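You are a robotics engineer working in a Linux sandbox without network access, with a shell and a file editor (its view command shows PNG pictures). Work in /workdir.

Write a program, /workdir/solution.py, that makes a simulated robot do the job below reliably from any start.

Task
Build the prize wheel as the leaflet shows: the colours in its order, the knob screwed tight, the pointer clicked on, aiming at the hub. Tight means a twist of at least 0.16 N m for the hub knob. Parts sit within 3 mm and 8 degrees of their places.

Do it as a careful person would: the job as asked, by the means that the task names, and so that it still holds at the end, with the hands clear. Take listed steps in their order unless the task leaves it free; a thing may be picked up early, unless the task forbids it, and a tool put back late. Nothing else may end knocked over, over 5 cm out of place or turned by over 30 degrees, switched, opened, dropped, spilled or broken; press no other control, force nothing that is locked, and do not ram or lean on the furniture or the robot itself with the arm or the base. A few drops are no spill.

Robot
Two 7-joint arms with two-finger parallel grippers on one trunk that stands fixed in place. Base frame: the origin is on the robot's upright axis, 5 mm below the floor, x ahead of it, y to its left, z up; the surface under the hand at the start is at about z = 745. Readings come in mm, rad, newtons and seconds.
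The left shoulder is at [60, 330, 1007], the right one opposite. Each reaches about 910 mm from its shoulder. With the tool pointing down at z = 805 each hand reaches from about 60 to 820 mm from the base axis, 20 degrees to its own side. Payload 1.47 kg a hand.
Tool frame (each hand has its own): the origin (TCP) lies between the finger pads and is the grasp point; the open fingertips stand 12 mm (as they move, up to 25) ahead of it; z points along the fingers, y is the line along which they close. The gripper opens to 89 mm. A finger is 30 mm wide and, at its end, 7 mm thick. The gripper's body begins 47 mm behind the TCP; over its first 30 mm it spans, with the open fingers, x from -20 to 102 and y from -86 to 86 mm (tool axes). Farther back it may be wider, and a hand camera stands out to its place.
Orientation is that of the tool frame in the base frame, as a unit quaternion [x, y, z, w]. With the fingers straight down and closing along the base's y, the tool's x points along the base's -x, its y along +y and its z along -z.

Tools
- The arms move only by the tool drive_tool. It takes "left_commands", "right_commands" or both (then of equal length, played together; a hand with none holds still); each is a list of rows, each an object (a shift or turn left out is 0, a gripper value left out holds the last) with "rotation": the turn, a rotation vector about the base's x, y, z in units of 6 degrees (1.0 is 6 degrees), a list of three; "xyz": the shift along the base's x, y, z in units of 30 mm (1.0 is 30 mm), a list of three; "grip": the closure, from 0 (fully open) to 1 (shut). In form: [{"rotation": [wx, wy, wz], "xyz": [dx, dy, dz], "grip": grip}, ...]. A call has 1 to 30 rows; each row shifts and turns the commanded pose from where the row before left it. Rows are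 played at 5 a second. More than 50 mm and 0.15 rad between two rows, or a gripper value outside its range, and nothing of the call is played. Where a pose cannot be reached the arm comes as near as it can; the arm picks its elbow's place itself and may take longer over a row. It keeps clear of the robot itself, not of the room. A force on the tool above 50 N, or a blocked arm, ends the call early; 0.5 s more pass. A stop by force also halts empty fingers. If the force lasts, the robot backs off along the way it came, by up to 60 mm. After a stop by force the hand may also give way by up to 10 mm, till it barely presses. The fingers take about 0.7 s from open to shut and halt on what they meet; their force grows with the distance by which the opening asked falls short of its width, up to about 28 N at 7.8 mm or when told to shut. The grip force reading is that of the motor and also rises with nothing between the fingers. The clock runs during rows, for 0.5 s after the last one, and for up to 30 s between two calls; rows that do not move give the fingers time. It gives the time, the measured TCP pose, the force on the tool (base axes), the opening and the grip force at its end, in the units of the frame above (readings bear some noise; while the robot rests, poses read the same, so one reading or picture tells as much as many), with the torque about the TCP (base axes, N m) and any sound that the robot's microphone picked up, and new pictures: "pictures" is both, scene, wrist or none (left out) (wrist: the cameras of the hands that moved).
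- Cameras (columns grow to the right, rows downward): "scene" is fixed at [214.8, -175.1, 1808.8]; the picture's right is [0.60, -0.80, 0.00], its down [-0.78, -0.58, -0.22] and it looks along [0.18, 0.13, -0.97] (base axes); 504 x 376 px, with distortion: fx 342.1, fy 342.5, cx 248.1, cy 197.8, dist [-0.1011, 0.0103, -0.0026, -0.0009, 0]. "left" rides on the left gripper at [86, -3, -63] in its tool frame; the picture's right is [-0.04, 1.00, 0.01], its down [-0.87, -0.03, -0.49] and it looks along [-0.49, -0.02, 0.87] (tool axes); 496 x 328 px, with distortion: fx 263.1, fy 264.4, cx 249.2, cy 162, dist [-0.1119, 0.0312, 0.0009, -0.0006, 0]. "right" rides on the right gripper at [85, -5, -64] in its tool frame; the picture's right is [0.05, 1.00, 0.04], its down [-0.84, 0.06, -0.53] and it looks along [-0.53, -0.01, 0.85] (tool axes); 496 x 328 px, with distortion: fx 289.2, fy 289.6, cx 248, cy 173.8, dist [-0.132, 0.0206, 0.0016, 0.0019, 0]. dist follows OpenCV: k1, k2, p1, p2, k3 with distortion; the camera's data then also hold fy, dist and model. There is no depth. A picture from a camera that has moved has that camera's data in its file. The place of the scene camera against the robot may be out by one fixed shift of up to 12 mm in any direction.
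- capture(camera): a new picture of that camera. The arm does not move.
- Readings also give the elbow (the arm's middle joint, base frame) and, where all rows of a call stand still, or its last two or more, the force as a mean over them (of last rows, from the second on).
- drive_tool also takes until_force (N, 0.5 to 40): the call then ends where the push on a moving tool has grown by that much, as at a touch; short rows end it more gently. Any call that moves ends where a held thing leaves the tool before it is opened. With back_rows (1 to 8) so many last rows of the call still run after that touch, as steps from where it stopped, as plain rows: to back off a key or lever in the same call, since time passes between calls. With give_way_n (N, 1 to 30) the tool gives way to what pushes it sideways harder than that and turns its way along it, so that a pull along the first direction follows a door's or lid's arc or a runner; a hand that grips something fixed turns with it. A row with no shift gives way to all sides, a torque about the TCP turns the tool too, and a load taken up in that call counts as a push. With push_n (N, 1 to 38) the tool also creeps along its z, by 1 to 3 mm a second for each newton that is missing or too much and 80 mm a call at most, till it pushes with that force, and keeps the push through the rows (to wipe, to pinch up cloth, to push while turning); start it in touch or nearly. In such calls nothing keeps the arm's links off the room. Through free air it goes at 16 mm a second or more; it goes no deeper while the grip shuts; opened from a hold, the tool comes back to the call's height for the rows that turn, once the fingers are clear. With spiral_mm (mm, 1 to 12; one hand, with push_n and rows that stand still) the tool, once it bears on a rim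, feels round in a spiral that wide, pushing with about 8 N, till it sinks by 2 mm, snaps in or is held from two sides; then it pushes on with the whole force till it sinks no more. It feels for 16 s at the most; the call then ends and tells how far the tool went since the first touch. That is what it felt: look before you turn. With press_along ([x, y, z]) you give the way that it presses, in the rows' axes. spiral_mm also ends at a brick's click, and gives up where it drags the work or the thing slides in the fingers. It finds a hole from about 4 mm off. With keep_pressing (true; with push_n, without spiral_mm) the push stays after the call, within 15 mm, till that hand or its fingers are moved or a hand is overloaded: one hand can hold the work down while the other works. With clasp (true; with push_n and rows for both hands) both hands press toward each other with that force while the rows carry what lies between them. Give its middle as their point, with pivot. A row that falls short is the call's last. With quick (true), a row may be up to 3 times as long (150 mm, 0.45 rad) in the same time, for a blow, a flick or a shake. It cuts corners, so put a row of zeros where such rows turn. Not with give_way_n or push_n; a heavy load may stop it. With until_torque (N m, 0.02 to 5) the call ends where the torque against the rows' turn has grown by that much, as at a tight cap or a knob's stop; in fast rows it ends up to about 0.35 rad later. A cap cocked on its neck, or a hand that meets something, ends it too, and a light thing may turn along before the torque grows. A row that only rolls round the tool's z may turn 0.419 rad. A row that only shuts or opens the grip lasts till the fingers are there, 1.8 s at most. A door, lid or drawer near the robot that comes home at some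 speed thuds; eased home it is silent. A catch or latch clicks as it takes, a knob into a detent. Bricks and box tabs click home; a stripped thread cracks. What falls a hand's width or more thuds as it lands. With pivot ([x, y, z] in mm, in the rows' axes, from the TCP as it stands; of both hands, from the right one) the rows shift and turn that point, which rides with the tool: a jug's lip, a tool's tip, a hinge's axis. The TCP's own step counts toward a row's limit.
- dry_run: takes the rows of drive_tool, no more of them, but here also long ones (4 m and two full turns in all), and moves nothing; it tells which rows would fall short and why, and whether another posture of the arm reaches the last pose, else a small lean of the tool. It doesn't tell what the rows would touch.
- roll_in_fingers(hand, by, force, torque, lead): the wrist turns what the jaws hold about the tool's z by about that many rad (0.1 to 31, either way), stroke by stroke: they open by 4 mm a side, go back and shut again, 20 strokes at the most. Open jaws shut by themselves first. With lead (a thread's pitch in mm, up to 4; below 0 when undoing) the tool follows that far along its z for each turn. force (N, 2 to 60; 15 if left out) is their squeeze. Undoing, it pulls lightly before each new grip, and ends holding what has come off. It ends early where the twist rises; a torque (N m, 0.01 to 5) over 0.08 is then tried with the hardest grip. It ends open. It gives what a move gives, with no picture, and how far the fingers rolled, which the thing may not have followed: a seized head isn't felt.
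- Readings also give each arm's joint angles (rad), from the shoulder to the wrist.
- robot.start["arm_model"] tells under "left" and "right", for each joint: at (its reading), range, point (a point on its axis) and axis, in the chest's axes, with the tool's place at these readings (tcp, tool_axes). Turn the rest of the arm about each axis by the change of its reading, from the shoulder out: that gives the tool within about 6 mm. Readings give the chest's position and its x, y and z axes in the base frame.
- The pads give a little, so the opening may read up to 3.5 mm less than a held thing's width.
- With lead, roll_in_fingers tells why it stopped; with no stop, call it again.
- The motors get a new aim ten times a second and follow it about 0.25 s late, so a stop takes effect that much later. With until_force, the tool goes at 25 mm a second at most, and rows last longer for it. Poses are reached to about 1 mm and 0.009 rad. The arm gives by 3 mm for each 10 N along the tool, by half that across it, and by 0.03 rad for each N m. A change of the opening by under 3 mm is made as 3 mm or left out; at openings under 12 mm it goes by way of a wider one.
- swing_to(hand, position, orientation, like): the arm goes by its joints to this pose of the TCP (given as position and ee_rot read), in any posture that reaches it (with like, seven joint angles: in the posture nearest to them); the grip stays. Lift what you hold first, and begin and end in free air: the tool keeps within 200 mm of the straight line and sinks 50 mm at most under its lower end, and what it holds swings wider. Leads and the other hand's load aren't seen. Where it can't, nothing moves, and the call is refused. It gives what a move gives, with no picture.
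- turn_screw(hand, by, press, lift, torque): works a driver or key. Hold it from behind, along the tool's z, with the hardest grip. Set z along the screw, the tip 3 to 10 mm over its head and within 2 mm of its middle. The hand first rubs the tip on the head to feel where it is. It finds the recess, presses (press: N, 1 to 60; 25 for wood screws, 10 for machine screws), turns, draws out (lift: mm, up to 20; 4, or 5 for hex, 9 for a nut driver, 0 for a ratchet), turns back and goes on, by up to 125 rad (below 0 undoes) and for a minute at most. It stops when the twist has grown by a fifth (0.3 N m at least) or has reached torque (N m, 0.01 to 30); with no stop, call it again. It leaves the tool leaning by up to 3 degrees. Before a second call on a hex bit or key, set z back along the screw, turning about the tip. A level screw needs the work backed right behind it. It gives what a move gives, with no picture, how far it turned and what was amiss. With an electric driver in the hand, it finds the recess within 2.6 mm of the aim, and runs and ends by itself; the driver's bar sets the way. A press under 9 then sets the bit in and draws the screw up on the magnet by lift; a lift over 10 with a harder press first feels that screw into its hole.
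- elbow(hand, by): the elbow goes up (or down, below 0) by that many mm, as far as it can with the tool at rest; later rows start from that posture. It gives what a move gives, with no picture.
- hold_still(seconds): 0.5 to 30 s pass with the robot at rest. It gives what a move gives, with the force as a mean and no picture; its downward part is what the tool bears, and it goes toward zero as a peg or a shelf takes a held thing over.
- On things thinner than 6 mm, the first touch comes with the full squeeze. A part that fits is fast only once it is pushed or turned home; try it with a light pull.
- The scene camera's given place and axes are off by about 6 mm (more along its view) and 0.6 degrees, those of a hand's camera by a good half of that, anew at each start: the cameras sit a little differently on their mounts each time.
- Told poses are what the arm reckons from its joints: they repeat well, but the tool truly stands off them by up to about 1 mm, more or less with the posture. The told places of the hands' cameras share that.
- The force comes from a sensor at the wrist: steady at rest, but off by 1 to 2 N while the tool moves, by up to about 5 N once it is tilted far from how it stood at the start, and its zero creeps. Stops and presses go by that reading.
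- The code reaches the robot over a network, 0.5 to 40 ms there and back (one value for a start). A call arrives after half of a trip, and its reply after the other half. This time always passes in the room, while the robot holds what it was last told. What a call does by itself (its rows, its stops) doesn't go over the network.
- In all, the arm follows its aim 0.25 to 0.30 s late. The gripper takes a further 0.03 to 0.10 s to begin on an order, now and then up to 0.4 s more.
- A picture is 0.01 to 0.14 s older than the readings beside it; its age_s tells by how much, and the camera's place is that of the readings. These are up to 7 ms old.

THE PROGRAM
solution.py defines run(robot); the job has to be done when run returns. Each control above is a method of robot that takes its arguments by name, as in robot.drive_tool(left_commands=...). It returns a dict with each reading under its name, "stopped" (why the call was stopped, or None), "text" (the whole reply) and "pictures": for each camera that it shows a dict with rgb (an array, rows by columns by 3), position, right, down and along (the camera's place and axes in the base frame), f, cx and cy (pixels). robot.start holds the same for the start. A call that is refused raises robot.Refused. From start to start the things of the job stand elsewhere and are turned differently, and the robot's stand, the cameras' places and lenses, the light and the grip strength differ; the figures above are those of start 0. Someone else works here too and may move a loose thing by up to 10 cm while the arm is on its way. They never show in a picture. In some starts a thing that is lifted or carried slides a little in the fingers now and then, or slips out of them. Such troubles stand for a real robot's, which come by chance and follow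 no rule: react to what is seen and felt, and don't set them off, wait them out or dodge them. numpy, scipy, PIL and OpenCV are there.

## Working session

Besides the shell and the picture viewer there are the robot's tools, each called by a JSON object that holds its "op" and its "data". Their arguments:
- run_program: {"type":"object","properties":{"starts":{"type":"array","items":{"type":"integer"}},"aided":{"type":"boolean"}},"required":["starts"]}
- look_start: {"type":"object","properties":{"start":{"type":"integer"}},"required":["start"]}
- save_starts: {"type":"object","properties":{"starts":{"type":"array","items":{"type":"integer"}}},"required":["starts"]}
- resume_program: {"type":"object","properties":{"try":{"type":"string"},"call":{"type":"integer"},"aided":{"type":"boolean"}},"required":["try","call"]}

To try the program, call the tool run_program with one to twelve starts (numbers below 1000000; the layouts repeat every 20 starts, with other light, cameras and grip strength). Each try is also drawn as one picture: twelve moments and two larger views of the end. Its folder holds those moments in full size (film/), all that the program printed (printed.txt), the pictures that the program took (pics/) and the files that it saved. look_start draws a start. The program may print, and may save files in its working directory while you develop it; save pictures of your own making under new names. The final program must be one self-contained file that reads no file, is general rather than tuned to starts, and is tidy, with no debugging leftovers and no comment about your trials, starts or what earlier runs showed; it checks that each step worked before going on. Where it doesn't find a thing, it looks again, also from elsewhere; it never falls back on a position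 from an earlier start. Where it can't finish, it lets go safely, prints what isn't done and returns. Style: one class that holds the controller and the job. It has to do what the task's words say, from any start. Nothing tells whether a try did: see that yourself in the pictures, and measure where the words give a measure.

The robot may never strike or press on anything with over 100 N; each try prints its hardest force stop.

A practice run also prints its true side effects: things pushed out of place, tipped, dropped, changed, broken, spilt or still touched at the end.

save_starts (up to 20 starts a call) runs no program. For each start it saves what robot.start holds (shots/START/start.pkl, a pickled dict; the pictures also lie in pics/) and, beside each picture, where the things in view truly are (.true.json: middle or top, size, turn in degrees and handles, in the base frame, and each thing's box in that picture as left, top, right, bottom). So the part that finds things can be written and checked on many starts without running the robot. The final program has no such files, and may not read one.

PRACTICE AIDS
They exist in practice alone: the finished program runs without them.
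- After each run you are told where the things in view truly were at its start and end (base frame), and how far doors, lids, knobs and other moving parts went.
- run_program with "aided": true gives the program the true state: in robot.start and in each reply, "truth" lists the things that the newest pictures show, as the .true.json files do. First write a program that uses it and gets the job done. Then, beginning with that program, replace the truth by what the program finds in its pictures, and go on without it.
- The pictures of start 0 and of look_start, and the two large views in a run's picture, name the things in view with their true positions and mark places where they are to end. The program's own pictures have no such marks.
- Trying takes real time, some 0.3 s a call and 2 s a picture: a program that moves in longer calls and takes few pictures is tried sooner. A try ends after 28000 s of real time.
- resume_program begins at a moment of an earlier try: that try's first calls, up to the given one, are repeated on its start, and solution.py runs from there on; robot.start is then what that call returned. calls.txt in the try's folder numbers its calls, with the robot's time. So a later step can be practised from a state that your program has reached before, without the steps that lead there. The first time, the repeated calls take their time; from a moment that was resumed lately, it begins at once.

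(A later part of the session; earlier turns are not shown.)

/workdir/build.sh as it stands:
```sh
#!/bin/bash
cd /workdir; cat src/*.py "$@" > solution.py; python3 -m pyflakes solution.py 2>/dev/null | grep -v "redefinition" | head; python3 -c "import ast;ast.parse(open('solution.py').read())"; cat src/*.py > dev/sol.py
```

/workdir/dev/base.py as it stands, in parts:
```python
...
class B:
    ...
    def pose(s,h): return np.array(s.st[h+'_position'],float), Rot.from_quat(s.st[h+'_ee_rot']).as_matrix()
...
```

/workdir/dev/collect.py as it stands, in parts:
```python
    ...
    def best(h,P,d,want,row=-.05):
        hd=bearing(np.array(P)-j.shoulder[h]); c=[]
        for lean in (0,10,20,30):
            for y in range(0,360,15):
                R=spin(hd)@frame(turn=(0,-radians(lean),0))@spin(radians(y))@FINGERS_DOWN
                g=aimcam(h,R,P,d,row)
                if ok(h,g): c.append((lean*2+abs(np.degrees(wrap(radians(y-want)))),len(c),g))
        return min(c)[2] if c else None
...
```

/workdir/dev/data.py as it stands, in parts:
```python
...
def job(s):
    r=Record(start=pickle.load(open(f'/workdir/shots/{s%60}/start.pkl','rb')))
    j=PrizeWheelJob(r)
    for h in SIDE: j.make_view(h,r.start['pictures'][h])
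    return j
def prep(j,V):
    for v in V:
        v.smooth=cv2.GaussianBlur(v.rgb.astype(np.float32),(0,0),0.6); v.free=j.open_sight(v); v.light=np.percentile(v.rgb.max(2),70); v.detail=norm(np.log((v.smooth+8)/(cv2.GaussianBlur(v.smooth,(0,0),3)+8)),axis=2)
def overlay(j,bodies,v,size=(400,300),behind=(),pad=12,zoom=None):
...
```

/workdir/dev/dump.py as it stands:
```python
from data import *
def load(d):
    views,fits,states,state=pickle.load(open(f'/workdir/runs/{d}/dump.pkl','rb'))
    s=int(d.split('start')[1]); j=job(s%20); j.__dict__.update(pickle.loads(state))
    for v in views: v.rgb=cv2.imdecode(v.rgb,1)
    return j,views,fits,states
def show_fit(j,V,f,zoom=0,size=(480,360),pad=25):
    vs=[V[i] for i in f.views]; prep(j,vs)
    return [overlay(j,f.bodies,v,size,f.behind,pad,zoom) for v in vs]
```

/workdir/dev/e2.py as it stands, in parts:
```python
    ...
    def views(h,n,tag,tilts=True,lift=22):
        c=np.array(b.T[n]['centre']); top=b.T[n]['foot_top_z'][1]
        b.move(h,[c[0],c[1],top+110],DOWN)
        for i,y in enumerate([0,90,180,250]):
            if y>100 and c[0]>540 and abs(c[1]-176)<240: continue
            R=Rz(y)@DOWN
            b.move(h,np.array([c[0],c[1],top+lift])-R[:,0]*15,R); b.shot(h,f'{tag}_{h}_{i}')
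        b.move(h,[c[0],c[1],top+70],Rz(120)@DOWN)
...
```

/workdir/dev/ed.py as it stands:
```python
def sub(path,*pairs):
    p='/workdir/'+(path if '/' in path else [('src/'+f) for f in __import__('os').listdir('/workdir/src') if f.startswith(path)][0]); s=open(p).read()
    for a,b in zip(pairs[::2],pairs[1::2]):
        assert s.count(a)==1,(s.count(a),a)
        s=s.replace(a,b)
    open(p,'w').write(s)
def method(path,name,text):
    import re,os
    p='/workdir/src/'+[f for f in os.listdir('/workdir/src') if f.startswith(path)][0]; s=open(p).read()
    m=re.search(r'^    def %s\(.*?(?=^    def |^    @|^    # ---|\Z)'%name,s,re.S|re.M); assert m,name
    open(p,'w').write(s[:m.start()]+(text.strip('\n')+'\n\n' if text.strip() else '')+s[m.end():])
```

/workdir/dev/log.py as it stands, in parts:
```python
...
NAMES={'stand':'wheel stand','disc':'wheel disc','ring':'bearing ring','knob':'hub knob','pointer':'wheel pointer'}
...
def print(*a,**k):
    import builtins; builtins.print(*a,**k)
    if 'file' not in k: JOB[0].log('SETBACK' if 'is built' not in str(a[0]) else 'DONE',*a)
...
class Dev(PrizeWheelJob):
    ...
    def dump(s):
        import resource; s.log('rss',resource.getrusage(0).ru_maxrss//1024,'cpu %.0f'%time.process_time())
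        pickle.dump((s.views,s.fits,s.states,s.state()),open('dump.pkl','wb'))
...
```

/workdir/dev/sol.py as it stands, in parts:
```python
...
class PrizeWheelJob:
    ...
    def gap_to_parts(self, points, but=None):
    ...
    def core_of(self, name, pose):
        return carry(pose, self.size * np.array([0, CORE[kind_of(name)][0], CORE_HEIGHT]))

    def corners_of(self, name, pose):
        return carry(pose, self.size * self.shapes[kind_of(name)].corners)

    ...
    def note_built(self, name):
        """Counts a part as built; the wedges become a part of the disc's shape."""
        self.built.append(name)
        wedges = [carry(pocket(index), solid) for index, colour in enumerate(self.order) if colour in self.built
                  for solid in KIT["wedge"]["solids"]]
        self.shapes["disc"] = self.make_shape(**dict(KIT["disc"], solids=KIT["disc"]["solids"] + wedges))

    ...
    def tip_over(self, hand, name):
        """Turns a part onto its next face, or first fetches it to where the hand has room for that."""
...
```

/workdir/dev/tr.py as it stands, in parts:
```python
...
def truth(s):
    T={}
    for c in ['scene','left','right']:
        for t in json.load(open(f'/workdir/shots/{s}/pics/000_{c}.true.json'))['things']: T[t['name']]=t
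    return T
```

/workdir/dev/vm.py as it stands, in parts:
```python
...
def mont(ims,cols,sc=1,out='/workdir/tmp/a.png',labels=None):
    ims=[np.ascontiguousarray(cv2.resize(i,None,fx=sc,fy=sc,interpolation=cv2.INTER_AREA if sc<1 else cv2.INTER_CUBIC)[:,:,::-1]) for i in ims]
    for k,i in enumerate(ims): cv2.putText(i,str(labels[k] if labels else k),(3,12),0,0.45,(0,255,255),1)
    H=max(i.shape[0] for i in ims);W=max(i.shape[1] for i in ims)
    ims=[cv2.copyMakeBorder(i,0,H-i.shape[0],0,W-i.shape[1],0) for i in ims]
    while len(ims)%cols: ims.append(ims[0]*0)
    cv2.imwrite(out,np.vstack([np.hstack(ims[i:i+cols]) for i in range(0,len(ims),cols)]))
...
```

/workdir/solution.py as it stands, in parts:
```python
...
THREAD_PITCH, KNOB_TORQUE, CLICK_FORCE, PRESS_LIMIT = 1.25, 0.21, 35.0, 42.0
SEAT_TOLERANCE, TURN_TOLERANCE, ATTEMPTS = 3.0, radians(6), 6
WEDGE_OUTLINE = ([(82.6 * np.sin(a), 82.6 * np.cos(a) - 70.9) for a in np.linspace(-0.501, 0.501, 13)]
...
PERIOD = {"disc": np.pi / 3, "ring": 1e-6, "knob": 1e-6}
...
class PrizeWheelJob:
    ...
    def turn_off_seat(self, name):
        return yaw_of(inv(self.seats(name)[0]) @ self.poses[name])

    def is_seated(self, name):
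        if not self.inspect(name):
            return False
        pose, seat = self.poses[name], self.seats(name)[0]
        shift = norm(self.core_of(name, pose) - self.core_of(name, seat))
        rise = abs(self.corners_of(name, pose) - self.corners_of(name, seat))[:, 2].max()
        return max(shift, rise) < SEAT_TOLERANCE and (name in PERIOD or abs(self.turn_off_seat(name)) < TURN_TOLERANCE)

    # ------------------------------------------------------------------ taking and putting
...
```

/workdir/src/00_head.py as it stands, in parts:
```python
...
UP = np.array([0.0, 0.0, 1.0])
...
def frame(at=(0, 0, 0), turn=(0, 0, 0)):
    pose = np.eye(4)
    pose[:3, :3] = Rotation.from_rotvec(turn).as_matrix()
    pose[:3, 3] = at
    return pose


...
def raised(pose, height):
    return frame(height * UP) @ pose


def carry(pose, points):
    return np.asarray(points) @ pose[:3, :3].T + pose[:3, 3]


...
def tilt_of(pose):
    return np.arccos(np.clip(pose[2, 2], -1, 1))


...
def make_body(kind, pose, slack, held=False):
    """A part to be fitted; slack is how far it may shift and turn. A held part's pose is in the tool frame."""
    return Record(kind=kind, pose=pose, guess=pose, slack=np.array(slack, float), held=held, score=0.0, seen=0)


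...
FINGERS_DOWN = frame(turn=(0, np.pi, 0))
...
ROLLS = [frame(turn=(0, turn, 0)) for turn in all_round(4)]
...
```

```bash
cd /workdir && cp -r src tmp/src_v47 && grep -E "loose|TUMBLED|take|SET DOWN|SETBACK|heard|lowered" runs/047_start82/log.txt | cut -c1-160; cat > tmp/tip3.py <<'EOF'
from dump import *
import time
rng=np.random.default_rng(1)
for d in ('036_start93','036_start88'):
  j,V,F,S=load(d)
  for n,rest in (('ring',ROLLS[1]),('knob',ROLLS[1]),('knob',ROLLS[2]),('pointer',ROLLS[2])):
    j.__dict__.update(pickle.loads(S[n if n in S else 'knob'])); j.note_built(j.built.pop())
    def take(h,n,g):
        global G; G=g
    def sd(h,p):
        global P; P=p
    j.take=take; j.set_down=sd; line=[]
    for k in range(7):
        xy=rng.uniform((370,130),(680,340)); p=frame(np.r_[xy,0],rng.uniform(0,6.3)*UP)@rest
        j.poses[n]=raised(p,j.board-j.corners_of(n,p)[:,2].min()); out=[]
        if j.gap_to_parts(carry(j.poses[n],j.size*j.shapes[n].at),n)<3: continue
        try:
            for _ in range(3):
                p=j.poses[n]; j.tip_over('left',n); j.poses[n]=P; out.append('%.0f/%.0f/%.0f'%tuple(np.degrees([tilt_of(P),tilt_of(p@G.pose@FINGERS_DOWN),tilt_of(P@G.pose@FINGERS_DOWN)])))
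                if tilt_of(P)<tilt_of(p)-.5: break
        except RuntimeError as e: out.append('X%s'%xy.round())
        line.append('>'.join(out))
    print(n,round(np.degrees(tilt_of(rest))),*line)
EOF
./py tmp/tip3.py; ./build.sh dev/log.py
```

```text
[671 1336] TUMBLED blue f2 0.82 tilt 110 [-0.   0.4  1.6  0.3  0.4]
[671 1336] take blue lean 0 yaw -152 w 9.9 tool tilt 21
[679 1354] SET DOWN right [530.8 138.9 765.8] tilt 45
[689 1375] loose blue f3 0.82 tilt 0 [-0.   0.   0.1  0.2  0. ]
[689 1375] take blue lean 0 yaw -74 w 12.9 tool tilt 0
[706 1400] lowered blue -0.2
ring 90 18/30/42 18/40/32 18/25/47
knob 90 18/30/42 18/30/42 18/30/42 18/15/57 18/30/42 18/55/17 18/30/42
knob 180 108/15/57 108/30/42 108/30/42 108/30/42 108/15/57 108/40/32 180/0/0>108/15/57
pointer 180 108/45/27 108/30/42 108/45/27 108/30/42 108/30/42 108/30/42 108/45/27
ring 90 18/40/32 18/55/17 18/40/32 18/40/32 18/30/42
knob 90 18/40/32 18/40/32 18/30/42 18/40/32 18/40/32 18/30/42 18/40/32
knob 180 108/40/32 108/30/42 108/30/42 108/30/42 108/40/32 108/40/32 108/40/32
pointer 180 108/45/27 108/45/27 108/30/42 108/45/27 108/25/47 108/45/27 108/30/42
```

{"op": "run_program", "data": {"starts": [87,93,94,95,96,97,98,99], "aided": true}}

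```text
start 87: the program ran to its end; ended at 697 s after 377 calls; force stops 0; side effects: none; picture: runs/048_start87/film.png
truly, at the start (base frame, mm): wheel stand middle [604.0, 20.0, 794.0], turned -112.0 degrees; bearing ring middle [779.0, 392.0, 755.0], turned 156.0 degrees; wheel disc middle [555.0, 228.0, 774.0], turned 177.0 degrees; purple prize wedge middle [549.0, -122.0, 772.0], turned -109.0 degrees; yellow prize wedge middle [368.0, -303.0, 766.0], turned -91.0 degrees; blue prize wedge middle [406.0, -56.0, 767.0], turned -150.0 degrees; orange prize wedge middle [684.0, -260.0, 772.0], turned -60.0 degrees; green prize wedge middle [519.0, -341.0, 762.0], turned 74.0 degrees; red prize wedge middle [673.0, -156.0, 772.0], turned 137.0 degrees; hub knob middle [731.0, 267.0, 770.0], turned -66.0 degrees; wheel pointer middle [730.0, 176.0, 768.0], turned -120.0 degrees; wheel parts board middle [599.0, 30.0, 754.0], turned -101.0 degrees
truly, at the end (base frame, mm): wheel stand middle [604.0, 20.0, 794.0], turned -113.0 degrees; wheel disc middle [580.0, 30.0, 802.0], turned -173.0 degrees; purple prize wedge middle [625.0, 11.0, 805.0], turned -113.0 degrees; yellow prize wedge middle [586.0, -19.0, 805.0], turned -172.0 degrees; blue prize wedge middle [541.0, 0.0, 805.0], turned 127.0 degrees; orange prize wedge middle [534.0, 49.0, 805.0], turned 67.0 degrees; green prize wedge middle [574.0, 79.0, 805.0], turned 7.0 degrees; red prize wedge middle [619.0, 60.0, 805.0], turned -53.0 degrees; hub knob middle [581.0, 30.0, 829.0], turned -100.0 degrees; wheel pointer middle [668.0, -7.0, 811.0], turned -112.0 degrees
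the wheel is built: purple, yellow, blue, orange, green, red

start 93: the program ran to its end; ended at 792 s after 400 calls; force stops 0; side effects: none; picture: runs/048_start93/film.png
truly, at the start (base frame, mm): wheel stand middle [526.0, 9.0, 786.0], turned -106.0 degrees; bearing ring middle [671.0, 345.0, 754.0], turned -79.0 degrees; wheel disc middle [469.0, 300.0, 764.0], turned -160.0 degrees; purple prize wedge middle [602.0, -183.0, 762.0], turned 138.0 degrees; yellow prize wedge middle [298.0, -250.0, 758.0], turned 176.0 degrees; blue prize wedge middle [318.0, -80.0, 757.0], turned -143.0 degrees; orange prize wedge middle [635.0, -321.0, 757.0], turned 1.0 degrees; green prize wedge middle [484.0, -174.0, 762.0], turned -82.0 degrees; red prize wedge middle [449.0, -272.0, 762.0], turned -85.0 degrees; hub knob middle [735.0, 277.0, 749.0], turned 21.0 degrees; wheel pointer middle [663.0, 190.0, 757.0], turned 60.0 degrees; wheel parts board middle [511.0, 33.0, 743.0], turned -99.0 degrees
truly, at the end (base frame, mm): wheel stand middle [526.0, 9.0, 786.0], turned -106.0 degrees; wheel disc middle [499.0, 17.0, 795.0], turned -167.0 degrees; purple prize wedge middle [551.0, 2.0, 798.0], turned -107.0 degrees; yellow prize wedge middle [511.0, -35.0, 798.0], turned -167.0 degrees; blue prize wedge middle [459.0, -20.0, 798.0], turned 132.0 degrees; orange prize wedge middle [447.0, 33.0, 798.0], turned 73.0 degrees; green prize wedge middle [487.0, 70.0, 798.0], turned 13.0 degrees; red prize wedge middle [538.0, 55.0, 798.0], turned -47.0 degrees; hub knob middle [499.0, 17.0, 824.0], turned 94.0 degrees; wheel pointer middle [600.0, -12.0, 805.0], turned -105.0 degrees
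the fingers shut to 0.0 mm, which is not the disc
the wheel is built: purple, yellow, blue, orange, green, red

start 94: the program ran to its end; ended at 810 s after 413 calls; force stops 0; side effects: none; picture: runs/048_start94/film.png
truly, at the start (base frame, mm): wheel stand middle [488.0, -32.0, 786.0], turned -90.0 degrees; bearing ring middle [612.0, 214.0, 755.0], turned -35.0 degrees; wheel disc middle [381.0, 227.0, 765.0], turned 52.0 degrees; purple prize wedge middle [459.0, -336.0, 762.0], turned -179.0 degrees; red prize wedge middle [485.0, -205.0, 762.0], turned -114.0 degrees; yellow prize wedge middle [337.0, -426.0, 753.0], turned -27.0 degrees; orange prize wedge middle [631.0, -347.0, 760.0], turned 8.0 degrees; green prize wedge middle [581.0, -171.0, 762.0], turned 118.0 degrees; blue prize wedge middle [293.0, -256.0, 757.0], turned -25.0 degrees; hub knob middle [568.0, 251.0, 760.0], turned -49.0 degrees; wheel pointer middle [583.0, 115.0, 758.0], turned 149.0 degrees; wheel parts board middle [476.0, -37.0, 744.0], turned -91.0 degrees; wheel leaflet middle [778.0, -31.0, 867.0], turned -87.0 degrees
truly, at the end (base frame, mm): wheel stand middle [488.0, -32.0, 786.0], turned -90.0 degrees; wheel disc middle [461.0, -31.0, 795.0], turned 29.0 degrees; purple prize wedge middle [514.0, -32.0, 797.0], turned -91.0 degrees; red prize wedge middle [487.0, -78.0, 797.0], turned -150.0 degrees; yellow prize wedge middle [434.0, -76.0, 797.0], turned 149.0 degrees; orange prize wedge middle [410.0, -31.0, 797.0], turned 89.0 degrees; green prize wedge middle [436.0, 15.0, 797.0], turned 29.0 degrees; blue prize wedge middle [489.0, 14.0, 797.0], turned -31.0 degrees; hub knob middle [461.0, -32.0, 823.0], turned -47.0 degrees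; wheel pointer middle [563.0, -32.0, 804.0], turned -90.0 degrees; green staff t-shirt middle [743.0, 534.0, 780.0], its own corners (two of the hem, then the upper outer ends) [[807.0, 426.0, 741.0], [624.0, 551.0, 741.0], [630.0, 534.0, 758.0], [796.0, 536.0, 740.0]], the middle of its top edge [671.0, 591.0, 751.0], 14% lying open
the left hand was held up (stopped in row 4 (left hand): the held thing left the tool; the commanded pose is now the measured one)
the wheel is built: purple, red, yellow, orange, green, blue

start 95: the program ran to its end; ended at 848 s after 432 calls; force stops 0; side effects: none; picture: runs/048_start95/film.png
truly, at the start (base frame, mm): wheel stand middle [478.0, 166.0, 789.0], turned -76.0 degrees; bearing ring middle [447.0, 557.0, 748.0], turned -137.0 degrees; wheel disc middle [337.0, 326.0, 768.0], turned -113.0 degrees; red prize wedge middle [612.0, -38.0, 765.0], turned -69.0 degrees; yellow prize wedge middle [463.0, -36.0, 765.0], turned -2.0 degrees; purple prize wedge middle [412.0, -164.0, 765.0], turned 150.0 degrees; orange prize wedge middle [655.0, -120.0, 765.0], turned -116.0 degrees; green prize wedge middle [551.0, -203.0, 762.0], turned 45.0 degrees; blue prize wedge middle [366.0, -5.0, 765.0], turned 28.0 degrees; hub knob middle [586.0, 455.0, 753.0], turned -7.0 degrees; wheel pointer middle [539.0, 281.0, 761.0], turned 30.0 degrees; wheel parts board middle [471.0, 159.0, 747.0], turned -78.0 degrees; wheel leaflet middle [753.0, 183.0, 866.0], turned -80.0 degrees
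truly, at the end (base frame, mm): wheel stand middle [479.0, 166.0, 789.0], turned -77.0 degrees; wheel disc middle [453.0, 161.0, 797.0], turned -137.0 degrees; red prize wedge middle [504.0, 172.0, 800.0], turned -77.0 degrees; yellow prize wedge middle [488.0, 123.0, 800.0], turned -138.0 degrees; purple prize wedge middle [438.0, 111.0, 800.0], turned 163.0 degrees; orange prize wedge middle [403.0, 149.0, 800.0], turned 103.0 degrees; green prize wedge middle [417.0, 199.0, 800.0], turned 43.0 degrees; blue prize wedge middle [468.0, 211.0, 800.0], turned -17.0 degrees; hub knob middle [453.0, 161.0, 825.0], turned 5.0 degrees; wheel pointer middle [551.0, 183.0, 806.0], turned -77.0 degrees; wheel parts board middle [471.0, 159.0, 747.0], turned -78.0 degrees
the left hand was held up (stopped in row 4 (left hand): the held thing left the tool; the commanded pose is now the measured one)
the right hand was held up (stopped in row 7 (right hand): the held thing left the tool; the commanded pose is now the measured one)
the wheel is built: red, yellow, purple, orange, green, blue

start 96: the program ran to its end; ended at 857 s after 420 calls; force stops 0; side effects: none; picture: runs/048_start96/film.png
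truly, at the start (base frame, mm): wheel stand middle [573.0, 52.0, 789.0], turned -62.0 degrees; bearing ring middle [619.0, 463.0, 746.0], turned -111.0 degrees; wheel disc middle [404.0, 336.0, 767.0], turned -4.0 degrees; red prize wedge middle [574.0, -121.0, 764.0], turned -108.0 degrees; purple prize wedge middle [676.0, -96.0, 764.0], turned -64.0 degrees; blue prize wedge middle [753.0, -243.0, 764.0], turned 111.0 degrees; orange prize wedge middle [591.0, -234.0, 764.0], turned 7.0 degrees; green prize wedge middle [487.0, -285.0, 764.0], turned -52.0 degrees; yellow prize wedge middle [471.0, -155.0, 764.0], turned -156.0 degrees; hub knob middle [692.0, 394.0, 751.0], turned -155.0 degrees; wheel pointer middle [647.0, 205.0, 759.0], turned 165.0 degrees; wheel parts board middle [568.0, 55.0, 744.0], turned -80.0 degrees
truly, at the end (base frame, mm): wheel stand middle [573.0, 52.0, 789.0], turned -62.0 degrees; wheel disc middle [548.0, 38.0, 799.0], turned -2.0 degrees; red prize wedge middle [598.0, 66.0, 801.0], turned -62.0 degrees; purple prize wedge middle [596.0, 8.0, 801.0], turned -122.0 degrees; blue prize wedge middle [547.0, -18.0, 801.0], turned 178.0 degrees; orange prize wedge middle [499.0, 12.0, 801.0], turned 118.0 degrees; green prize wedge middle [500.0, 68.0, 801.0], turned 58.0 degrees; yellow prize wedge middle [550.0, 96.0, 801.0], turned -2.0 degrees; hub knob middle [548.0, 38.0, 829.0], turned -172.0 degrees; wheel pointer middle [644.0, 90.0, 809.0], turned -62.0 degrees
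the orange is not in its place yet
the wheel is built: red, purple, blue, orange, green, yellow

start 97: the program ran to its end; ended at 793 s after 394 calls; force stops 0; side effects: none; picture: runs/048_start97/film.png
truly, at the start (base frame, mm): wheel stand middle [403.0, 7.0, 783.0], turned -66.0 degrees; bearing ring middle [524.0, 212.0, 754.0], turned 126.0 degrees; wheel disc middle [340.0, 268.0, 763.0], turned -51.0 degrees; red prize wedge middle [669.0, -238.0, 751.0], turned 176.0 degrees; purple prize wedge middle [458.0, -173.0, 761.0], turned -94.0 degrees; blue prize wedge middle [363.0, -219.0, 761.0], turned -81.0 degrees; orange prize wedge middle [624.0, -364.0, 751.0], turned 119.0 degrees; green prize wedge middle [507.0, -331.0, 761.0], turned 55.0 degrees; yellow prize wedge middle [326.0, -305.0, 761.0], turned -152.0 degrees; hub knob middle [553.0, 345.0, 758.0], turned -154.0 degrees; wheel pointer middle [607.0, 149.0, 744.0], turned 98.0 degrees; wheel parts board middle [447.0, 6.0, 743.0], turned -86.0 degrees
truly, at the end (base frame, mm): wheel stand middle [403.0, 8.0, 783.0], turned -67.0 degrees; wheel disc middle [379.0, -2.0, 792.0], turned -66.0 degrees; red prize wedge middle [426.0, 18.0, 794.0], turned -66.0 degrees; purple prize wedge middle [420.0, -31.0, 794.0], turned -126.0 degrees; blue prize wedge middle [374.0, -51.0, 794.0], turned 173.0 degrees; orange prize wedge middle [334.0, -22.0, 794.0], turned 114.0 degrees; green prize wedge middle [339.0, 28.0, 794.0], turned 54.0 degrees; yellow prize wedge middle [385.0, 47.0, 794.0], turned -6.0 degrees; hub knob middle [379.0, -2.0, 818.0], turned -32.0 degrees; wheel pointer middle [469.0, 35.0, 800.0], turned -65.0 degrees; green staff t-shirt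 middle [659.0, 608.0, 779.0], its own corners (two of the hem, then the upper outer ends) [[733.0, 506.0, 740.0], [539.0, 614.0, 740.0], [546.0, 597.0, 757.0], [712.0, 614.0, 739.0]], the middle of its top edge [582.0, 657.0, 749.0], 14% lying open
the wheel is built: red, purple, blue, orange, green, yellow

start 98: the program ran to its end; ended at 748 s after 375 calls; force stops 0; side effects: none; picture: runs/048_start98/film.png
truly, at the start (base frame, mm): wheel stand middle [502.0, 93.0, 786.0], turned -98.0 degrees; bearing ring middle [583.0, 416.0, 753.0], turned 9.0 degrees; wheel disc middle [394.0, 311.0, 766.0], turned -139.0 degrees; purple prize wedge middle [353.0, -227.0, 763.0], turned 6.0 degrees; red prize wedge middle [650.0, -223.0, 754.0], turned 179.0 degrees; blue prize wedge middle [460.0, -323.0, 754.0], turned 3.0 degrees; orange prize wedge middle [502.0, -83.0, 763.0], turned 168.0 degrees; green prize wedge middle [288.0, -102.0, 759.0], turned 94.0 degrees; yellow prize wedge middle [535.0, -201.0, 763.0], turned -139.0 degrees; hub knob middle [648.0, 311.0, 751.0], turned 54.0 degrees; wheel pointer middle [573.0, 222.0, 759.0], turned -179.0 degrees; wheel parts board middle [461.0, 72.0, 745.0], turned -91.0 degrees; wheel leaflet middle [756.0, 62.0, 871.0], turned -93.0 degrees
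truly, at the end (base frame, mm): wheel stand middle [502.0, 93.0, 786.0], turned -99.0 degrees; wheel disc middle [476.0, 97.0, 795.0], turned -159.0 degrees; purple prize wedge middle [526.0, 90.0, 797.0], turned -99.0 degrees; red prize wedge middle [495.0, 49.0, 797.0], turned -159.0 degrees; blue prize wedge middle [444.0, 58.0, 797.0], turned 141.0 degrees; orange prize wedge middle [426.0, 105.0, 797.0], turned 82.0 degrees; green prize wedge middle [457.0, 145.0, 797.0], turned 21.0 degrees; yellow prize wedge middle [508.0, 137.0, 797.0], turned -39.0 degrees; hub knob middle [476.0, 97.0, 822.0], turned 156.0 degrees; wheel pointer middle [574.0, 82.0, 804.0], turned -99.0 degrees
the wheel is built: purple, red, blue, orange, green, yellow

start 99: the program ran to its end; ended at 876 s after 410 calls; force stops 0; side effects: none; picture: runs/048_start99/film.png
truly, at the start (base frame, mm): wheel stand middle [587.0, 36.0, 780.0], turned -105.0 degrees; bearing ring middle [710.0, 344.0, 747.0], turned 114.0 degrees; wheel disc middle [496.0, 251.0, 758.0], turned 27.0 degrees; blue prize wedge middle [490.0, -284.0, 755.0], turned 153.0 degrees; purple prize wedge middle [534.0, -184.0, 755.0], turned -122.0 degrees; yellow prize wedge middle [413.0, -327.0, 755.0], turned -81.0 degrees; orange prize wedge middle [637.0, -294.0, 755.0], turned 123.0 degrees; green prize wedge middle [421.0, -226.0, 755.0], turned -15.0 degrees; red prize wedge middle [721.0, -275.0, 746.0], turned 61.0 degrees; hub knob middle [763.0, 229.0, 743.0], turned -160.0 degrees; wheel pointer middle [689.0, 170.0, 750.0], turned -39.0 degrees; wheel parts board middle [551.0, 9.0, 736.0], turned -95.0 degrees; wheel leaflet middle [828.0, -17.0, 858.0], turned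 -95.0 degrees
truly, at the end (base frame, mm): wheel stand middle [585.0, 36.0, 780.0], turned -105.0 degrees; wheel disc middle [559.0, 43.0, 789.0], turned 15.0 degrees; blue prize wedge middle [611.0, 29.0, 791.0], turned -105.0 degrees; purple prize wedge middle [573.0, -9.0, 791.0], turned -165.0 degrees; yellow prize wedge middle [520.0, 5.0, 791.0], turned 135.0 degrees; orange prize wedge middle [507.0, 58.0, 791.0], turned 75.0 degrees; green prize wedge middle [545.0, 96.0, 791.0], turned 15.0 degrees; red prize wedge middle [597.0, 81.0, 791.0], turned -45.0 degrees; hub knob middle [558.0, 44.0, 818.0], turned 46.0 degrees; wheel pointer middle [660.0, 16.0, 798.0], turned -105.0 degrees
the disc did not go on
the wheel is built: blue, purple, yellow, orange, green, red
```

```bash
cd /workdir; echo 93; awk '/== install disc/,/== install knob/' runs/048_start93/log.txt | grep -E "loose|take|SETBACK" | cut -c1-150; echo 96; awk '/== install orange/,/== install green/' runs/048_start96/log.txt | grep -v "until_force': 8}.*\[\]$" | sed 's/| stand[^|]*//' | cut -c1-210; echo 99; awk '/== install disc/,/== install knob/' runs/048_start99/log.txt | grep -v "until_force': 8}.*\[\]$" | cut -c1-260
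```

```text
93
[93 166] loose disc f7 0.93 tilt 0 [-0.6  0.8  0.1  0.3  0. ]
[93 166] take disc lean 0 yaw 260 w 33.0 tool tilt 0
[98 178] SETBACK the fingers shut to 0.0 mm, which is not the disc
[110 196] loose disc f10 0.89 tilt 0 [-0.   0.8 -0.4  0.   0. ]
[110 196] take disc lean 0 yaw 215 w 33.0 tool tilt 0
96
[239 578] == install orange
[245 589] loose orange f32 0.85 tilt 0 [ 0.7 -0.1  0.6  0.   0. ]
[245 589] take orange lean 0 yaw -173 w 12.9 tool tilt 0
[250 597]     drive_tool right {'until_force': 4} [588.9, -211.4, 787.6] F [-0.3, -0.1, 0.7] M 0.01 w 26.8 []
[255 608] held orange f33 d [-0.1  0.2  0.1 -0.   0.2  0.1] | wedge 0.78 n141 [0.4 1.4 0.5 0.3 0.2] | disc 0.81 n405 [0.  1.2 0.6 0.1 0.2]
[259 611] held orange f34 d [ 0.3 -0.1  0.  -0.   0.1 -0.1] | wedge 0.77 n140 [-0.3  1.6  0.9 -0.  -0.6] | disc 0.80 n272 [-0.   1.3  0.7  0.1  0.2]
[260 611]     drive_tool right {'until_force': 4} [478.2, 1.5, 825.7] F [0.0, -0.4, 0.2] M 0.0 w 12.8 []
[260 614] lowered orange 0.3
[266 620] seat orange f35 d [ 1.5  0.2  0.5 -0.5 -2.6  0.2] | wedge 0.81 n244 [0.4 2.3 2.6 0.3 2.5] | disc 0.81 n1115 [0.3 1.  0.6 0.2 0.2]
[266 620] seat orange f36 d [ 1.   0.4  0.5 -0.4 -2.4  0.1] | wedge 0.81 n243 [0.4 2.2 2.4 0.3 2.3] | disc 0.82 n1116 [0.3 1.  0.5 0.2 0.2]
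[266 620] FIND WHEEL right
[268 622] seat orange f37 d [ 0.5  0.7 -0.  -0.  -0.   0.6] | disc 0.83 n642 [0.3 1.1 0.8 0.3 0.2]
[268 622] seat orange f38 d [-0.3 -0.1 -0.  -0.  -0.  -0. ] | disc 0.84 n642 [0.4 1.2 1.  0.3 0.2]
[272 627] seat orange f39 d [ 1.2  0.3  0.4 -0.7 -2.8  0.4] | wedge 0.80 n244 [0.5 2.3 2.9 0.6 2.8] | disc 0.78 n1117 [0.4 1.1 0.7 0.2 0.2]
[272 627] seat orange f40 d [ 1.1  0.4  0.6 -0.6 -2.7  0.3] | wedge 0.79 n245 [0.5 2.3 2.7 0.6 2.6] | disc 0.78 n1117 [0.4 1.1 0.6 0.2 0.2]
[272 627] SETBACK the orange is not in its place yet
[274 628]     drive_tool right {'until_force': 15} [522.6, 32.4, 964.0] F [-0.1, -0.2, 0.3] M 0.0 w 88.8 []
[276 632]     drive_tool left {'until_force': 15} [390.2, 440.7, 1089.3] F [0.1, -0.6, -0.2] M 0.0 w 88.8 []
[276 636] FIND WHEEL right
[279 638] seat orange f41 d [-1.3 -0.4 -0.1 -0.   0.   0.5] | disc 0.84 n577 [0.1 1.6 0.7 0.4 0.2]
[279 638] seat orange f42 d [-0.4 -0.2 -0.  -0.   0.   0. ] | disc 0.84 n579 [0.  1.6 0.8 0.3 0.2]
[284 645] loose orange f43 0.79 tilt 0 [ 0.5  1.8  1.5 -0.3  0. ]
[284 645] take orange lean 0 yaw -137 w 12.9 tool tilt 0
[288 652]     drive_tool right {'until_force': 4} [479.2, 2.2, 825.2] F [-0.3, -0.3, 0.2] M 0.0 w 26.8 []
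[293 660] held orange f44 d [ 0.1  0.   0.2 -0.1  0.4  0.4] | wedge 0.84 n145 [ 0.8  0.9  1.7 -0.1  0.6] | disc 0.83 n246 [0.4 1.2 0.6 0.3 0.2]
[295 662] held orange f45 d [ 0.1  0.3  0.2 -0.   0.2 -0.1] | wedge 0.83 n133 [ 1.5  1.1  1.1  0.  -0.9] | disc 0.77 n253 [0.4 0.8 0.3 0.4 0.2]
[296 662]     drive_tool right {'until_force': 4} [479.2, 2.1, 825.3] F [-0.3, -0.5, 2.2] M 0.01 w 12.8 []
[296 664] lowered orange 0.4
[302 670] seat orange f46 d [ 0.9  1.1  0.9 -0.8 -3.1  0.6] | wedge 0.80 n244 [0.2 1.7 2.7 1.  3. ] | disc 0.81 n1109 [0.4 1.1 0.4 0.1 0.2]
[302 670] seat orange f47 d [ 0.9  0.2  0.4 -0.7 -2.6  0.8] | wedge 0.79 n244 [0.1 1.5 2.1 0.9 2.5] | disc 0.81 n1110 [0.4 1.2 0.4 0.1 0.2]
[302 670] FIND WHEEL right
[304 672] seat orange f48 d [-1.5 -0.4 -0.1 -0.   0.   0.9] | disc 0.84 n576 [0.2 1.3 0.5 0.2 0.2]
[304 672] seat orange f49 d [-0.4 -0.2 -0.  -0.   0.   0. ] | disc 0.84 n579 [-0.   1.5  0.6  0.2  0.2]
[308 677] seat orange f50 d [ 1.2 -0.2  0.5 -1.3 -2.5  0.8] | wedge 0.81 n245 [0.1 1.5 2.3 0.9 2.7] | disc 0.83 n1115 [0.3 1.1 0.5 0.1 0.2]
[308 677] seat orange f51 d [ 1.   0.1  0.5 -1.1 -2.6  0.9] | wedge 0.81 n245 [0.1 1.5 2.3 1.  2.7] | disc 0.83 n1115 [0.3 1.1 0.5 0.1 0.2]
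[308 677] == install green
99
[90 161] == install disc
[95 168] loose disc f7 0.95 tilt 0 [ 0.  -0.1 -0.9 -0.1  0. ]
[95 168] take disc lean 0 yaw 117 w 32.9 tool tilt 0
[103 179]     drive_tool left {'until_force': 4} [495.6, 250.7, 778.6] F [-0.2, 0.4, 0.4] M 0.0 w 46.8 []
[107 186] held disc f8 d [-0.3 -0.  -0.1  0.1 -0.   0. ] | disc 0.89 n256 [ 0.2 -0.5 -0.1 -0.1  0.1] | stand 0.69 n48 [-0.2 -0.5 -0.9  0.   0. ]
[115 194] held disc f9 d [ 0.1 -0.2 -0.3  0.   0.  -0.1] | disc 0.89 n256 [ 0.1  0.5 -0.7 -0.1  0.2] | stand 0.73 n43 [ 0.2 -0.2 -0.9 -0.1  0. ]
[116 194]     drive_tool left {'until_force': 5} [560.2, 42.8, 814.5] F [-0.2, 0.6, -1.7] M 0.0 w 32.9 ['stopped in row 22 (left hand): FORCE t']
[116 199] lowered disc 5.3
[117 199]     drive_tool left {'push_n': 6, 'spiral_mm': 3, 'press_along': [-0.0, -0.0, -1.0]} [558.8, 43.3, 814.1] F [-0.7, 0.0, 7.2] M -0.01 w 32.9 ['the left tool went since the first touch: [-1.5, 0.5, -0.4]']
[118 216]     drive_tool left {'until_force': 5} [558.8, 43.3, 814.1] F [2.0, -1.9, -0.4] M 0.0 w 32.9 ['stopped in row 3 (left hand): FORCE th']
[118 218] lowered disc 4.9
[119 218]     drive_tool left {'push_n': 6, 'spiral_mm': 3, 'press_along': [-0.0, -0.0, -1.0]} [558.4, 42.6, 813.7] F [6.1, 2.5, 2.0] M -0.01 w 32.9 ['the left tool went since the first touch: [-0.3, -0.6, -0.4]']
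[120 235]     drive_tool left {'until_force': 5} [558.3, 42.7, 813.7] F [0.8, 0.5, -2.0] M 0.0 w 32.9 ['stopped in row 3 (left hand): FORCE th']
[120 236] lowered disc 4.5
[121 236]     drive_tool left {'push_n': 6, 'spiral_mm': 3, 'press_along': [-0.0, -0.0, -1.0]} [558.9, 43.1, 813.4] F [-2.9, 1.2, 6.1] M 0.0 w 32.9 ['the left tool went since the first touch: [0.0, 0.8, -0.3]']
[121 253] SETBACK the disc did not go on
[123 254]     drive_tool right {'until_force': 15} [390.8, -439.5, 1082.0] F [-0.2, 0.1, -0.1] M 0.0 w 88.8 []
[124 257]     drive_tool left {'until_force': 15} [558.8, 44.3, 879.7] F [-0.3, 0.7, -2.1] M 0.0 w 32.9 []
[124 261] FIND WHEEL left
[127 264] seat disc f10 d [-1.5 -2.6  0.   0.  -0.  -0.1] | stand 0.15 n427 [-94.1 -28.2  -0.8   2.4   0. ]
[129 267] seat disc f11 d [-2.2 -2.1 -0.1 -0.   0.   3. ] | stand 0.19 n629 [-55.1  95.3  -1.   -1.6   0. ]
[131 270] seat disc f12 d [ 0.5  1.  -0.1 -0.   0.   2.6] | stand 0.19 n1092 [-45.1  78.6  -0.9 -19.    0. ]
[131 270] SET DOWN left [597.9 255.1 738.7] tilt 0
[134 281]     drive_tool left {'until_force': 4} [598.0, 254.1, 782.2] F [-0.4, 0.8, -1.7] M 0.0 w 32.9 ['stopped in row 7 (left hand): FORCE th']
[136 285] FIND WHEEL left
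[138 288] seat disc f13 d [-0.9  0.5 -0.1 -0.   0.  -0. ] | stand 0.80 n429 [ 0.8  0.6 -0.9  0.1  0. ]
[138 288] seat disc f14 d [-0.   0.  -0.1 -0.   0.   0. ] | stand 0.80 n430 [ 0.7  0.6 -1.   0.1  0. ]
[143 296] loose disc f15 0.93 tilt 0 [ 0.6  0.2 -1.2  0.2  0. ]
[143 296] take disc lean 0 yaw 181 w 32.9 tool tilt 0
[147 303]     drive_tool left {'until_force': 4} [598.6, 253.9, 779.2] F [0.0, 0.6, 0.3] M 0.0 w 47.3 []
[151 310] held disc f16 d [-0.6  0.  -0.3 -0.2 -0.1  0. ] | disc 0.91 n272 [ 0.3  0.1 -0.1 -0.1  0.1] | stand 0.00 n0 [ 0.7  0.6 -1.   0.1  0. ]
[155 314] held disc f17 d [ 0.2  0.1  0.3 -0.1 -0.   0.1] | disc 0.91 n274 [ 0.2  0.6 -0.2 -0.1  0.1] | stand 0.00 n0 [ 0.7  0.6 -1.   0.1  0. ]
[161 319]     drive_tool left {'until_force': 5} [558.7, 43.4, 810.1] F [-0.3, 0.5, -0.5] M 0.0 w 32.9 []
[161 324] lowered disc -0.1
[167 331] seat disc f18 d [ 0.1 -0.4  0.1 -0.  -0.  -0.1] | disc 0.94 n855 [-0.1  0.4 -1.   0.1  0. ] | stand 0.69 n177 [ 0.1  0.4 -0.9 -0.   0. ]
[167 331] seat disc f19 d [ 0.7 -0.3  0.  -0.  -0.   0.1] | disc 0.94 n853 [-0.2  0.4 -1.   0.1  0. ] | stand 0.70 n178 [ 0.1  0.4 -0.9 -0.1  0. ]
[167 331] == install knob
```

```bash
cd /workdir && ./py - <<'EOF'
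from dump import *
j,V,F,S=load('048_start96'); j.__dict__.update(pickle.loads(S['orange'])); j.note_built(j.built.pop())
f=F[36]; vs=[V[i] for i in f.views]; prep(j,vs)
ims=[overlay(j,f.bodies[:1],v,(600,450),f.bodies[1:],25,0) for v in vs]
b=make_body('wedge',f.bodies[0].guess,[1]*6)
ims+=[overlay(j,[b],v,(600,450),f.bodies[1:],25,0) for v in vs]
mont(ims,2)
EOF
```

```text
(no output)
```

View /workdir/tmp/a.png

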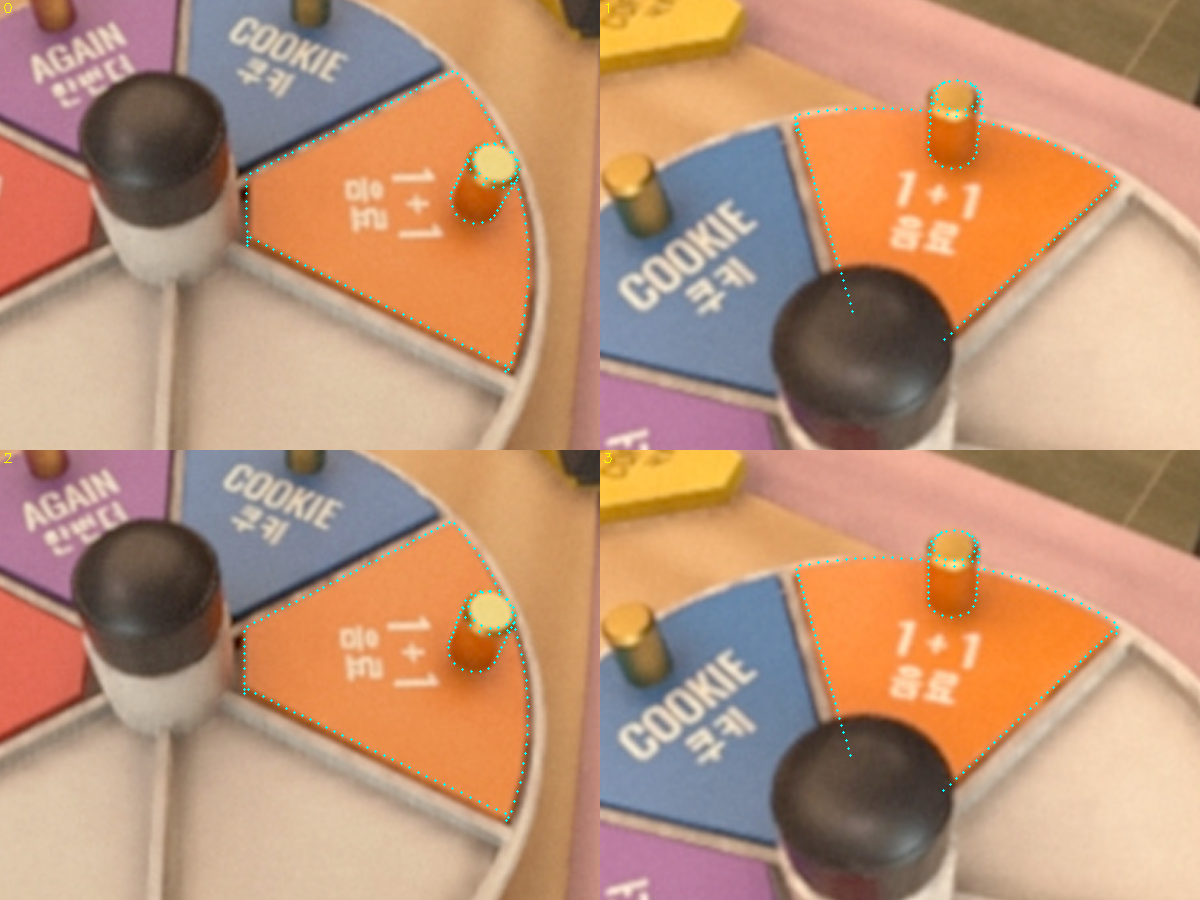

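```bash
cd /workdir && ./py - <<'EOF'
from dump import *
R={}
for d in sorted(glob.glob('runs/02[2-7]_*/dump.pkl')+glob.glob('runs/036_*/dump.pkl')+glob.glob('runs/048_*/dump.pkl')):
    V,F,S,st=pickle.load(open(d,'rb')); 
    if not R: j=job(0)
    j.size=pickle.loads(st)['size']; best={}
    for f in F:
        b=f.bodies[0]
        if f.tag=='seat' and b.slack[0]==3 and b.score>best.get(tuple(f.views),(0,))[0]: best[tuple(f.views)]=(b.score,f)
    for sc,f in best.values():
        b=f.bodies[0]; n=f.name
        if sc<.55: continue
        shift=norm(j.core_of(n,b.pose)-j.core_of(n,b.guess)); rise=abs(j.corners_of(n,b.pose)-j.corners_of(n,b.guess))[:,2].max()
        R.setdefault(b.kind,[]).append((round(rise,1),round(shift,1),V[f.views[-1]].truth[NAMES[n]]['tilt'],round(sc,2),d[5:-9],n))
for k,r in R.items():
    print(k,len(r),'rise',np.percentile([a[0] for a in r],[50,95,99]),'shift',np.percentile([a[1] for a in r],[50,95,99,100]),'score',np.percentile([a[3] for a in r],[0,5,50]))
    for a in sorted(r)[::-1][:9]:
        if a[0]>2.4: print('   ',*a)
EOF
```

```text
ring 55 rise [1.3  2.2  2.39] shift [0.7  1.23 1.54 1.7 ] score [0.78 0.79 0.84]
    2.5 1.4 0 0.78 036_start89 ring
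disc 50 rise [0.4  0.75 0.85] shift [0.6  1.65 2.36 2.9 ] score [0.87 0.88 0.91]
knob 48 rise [0.75 1.19 1.46] shift [0.7  1.16 1.25 1.3 ] score [0.78 0.83 0.88]
wedge 215 rise [0.8  2.06 2.9 ] shift [0.8  1.6  2.19 2.3 ] score [0.66 0.73 0.83]
    3.6 2.2 0 0.8 048_start96 orange
    3.0 1.4 0 0.8 048_start96 orange
    2.9 2.3 0 0.75 026_start73 purple
    2.9 1.6 0 0.81 048_start96 orange
    2.7 1.9 0 0.76 026_start77 red
    2.6 1.5 0 0.75 048_start95 yellow
    2.6 1.3 0 0.81 048_start96 orange
    2.5 2.0 0 0.79 027_start81 red
pointer 88 rise [1.55 2.4  2.51] shift [1.3  2.   2.31 2.4 ] score [0.76 0.77 0.83]
    2.6 2.2 0 0.81 022_start4 pointer
    2.5 2.3 0 0.89 022_start14 pointer
    2.5 2.0 0 0.8 048_start98 pointer
    2.5 1.3 0 0.82 022_start2 pointer
```

```bash
cd /workdir && ./py - <<'EOF'
from ed import *
sub('00','SEAT_TOLERANCE, TURN_TOLERANCE, ATTEMPTS = 3.0, radians(6), 6','SEAT_TOLERANCE, CORNER_TOLERANCE, TURN_TOLERANCE, ATTEMPTS = 3.0, 4.0, radians(6), 6')
sub('60','''        return max(shift, rise) < SEAT_TOLERANCE and (name in PERIOD or abs(self.turn_off_seat(name)) < TURN_TOLERANCE)
''','''        turn = 0 if name in PERIOD else abs(self.turn_off_seat(name))
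        return shift < SEAT_TOLERANCE and rise < CORNER_TOLERANCE and turn < TURN_TOLERANCE
''')
EOF
./build.sh; wc -l solution.py; awk 'length>120{print FILENAME": "FNR}' solution.py; python3 - <<'EOF'
import ast,re,collections
s=open('/workdir/solution.py').read(); t=ast.parse(s)
names=[n.name for n in ast.walk(t) if isinstance(n,ast.FunctionDef)]+[x.id for n in t.body if isinstance(n,ast.Assign) for tg in n.targets for x in ast.walk(tg) if isinstance(x,ast.Name)]+[a.asname or a.name for n in t.body if isinstance(n,(ast.Import,ast.ImportFrom)) for a in n.names]
print('unused',[n for n in names if len(re.findall(r'\b'+n+r'\b',s))<2])
print('classes',[n.name for n in ast.walk(t) if isinstance(n,ast.ClassDef)])
print([l for l in s.split('\n') if re.search(r'\bopen\(|truth|pickle|print\(',l)])
EOF
cp -r src tmp/src_v49; grep -n "#" solution.py | cut -c1-150
```

```text
1547 solution.py
unused ['__init__']
classes ['PrizeWheelJob']
['                print(setback)', '            print("the wheel is built:", ", ".join(self.order))', '            print(f"{trouble}; not fitted:", ", ".join(name for name in TINTS if name not in self.built) or "nothing")']
177:# The kit at its nominal size. Each part's origin is at its foot, on the axis by which it is gripped.
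178:# The stand's post and a wedge's rim lie along +y, the pointer's tip along -y.
206:# The middle of a part's plain face as its place along y and its radius, and the height of that middle.
210:# A part's width where it is gripped, the lowest that the fingertips may come, and the top of that hold.
213:# The cost above which a grip serves only to fetch a part to a better place.
215:# How far above its place a part first meets the wheel.
217:# The ring is let go just over the stand's base, and slides down the rest.
220:# The width, middle and depth of the grip by which a part is turned over, and the angle of that turn.
224:# The ways in which the small parts can lie: upright, on their side, or on their head.
228:# A wedge lies upright, or is propped on its peg and one of its three edges.
230:# A wedge's plate is nearly a regular triangle, which covers the same place in six ways.
237:# The logarithms of red over green, green over blue and brightness over the picture's, with their spreads.
248:# The leaflet leans back on an easel, whose origin is at the middle of its front foot.
280:    # ------------------------------------------------------------------ moving
432:    # ------------------------------------------------------------------ cameras
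502:    # ------------------------------------------------------------------ fitting edges
629:    # ------------------------------------------------------------------ spotting parts
726:    # ------------------------------------------------------------------ looking about
941:    # ------------------------------------------------------------------ the leaflet
996:    # ------------------------------------------------------------------ the wheel
1088:    # ------------------------------------------------------------------ taking and putting
1316:    # ------------------------------------------------------------------ fitting parts
```

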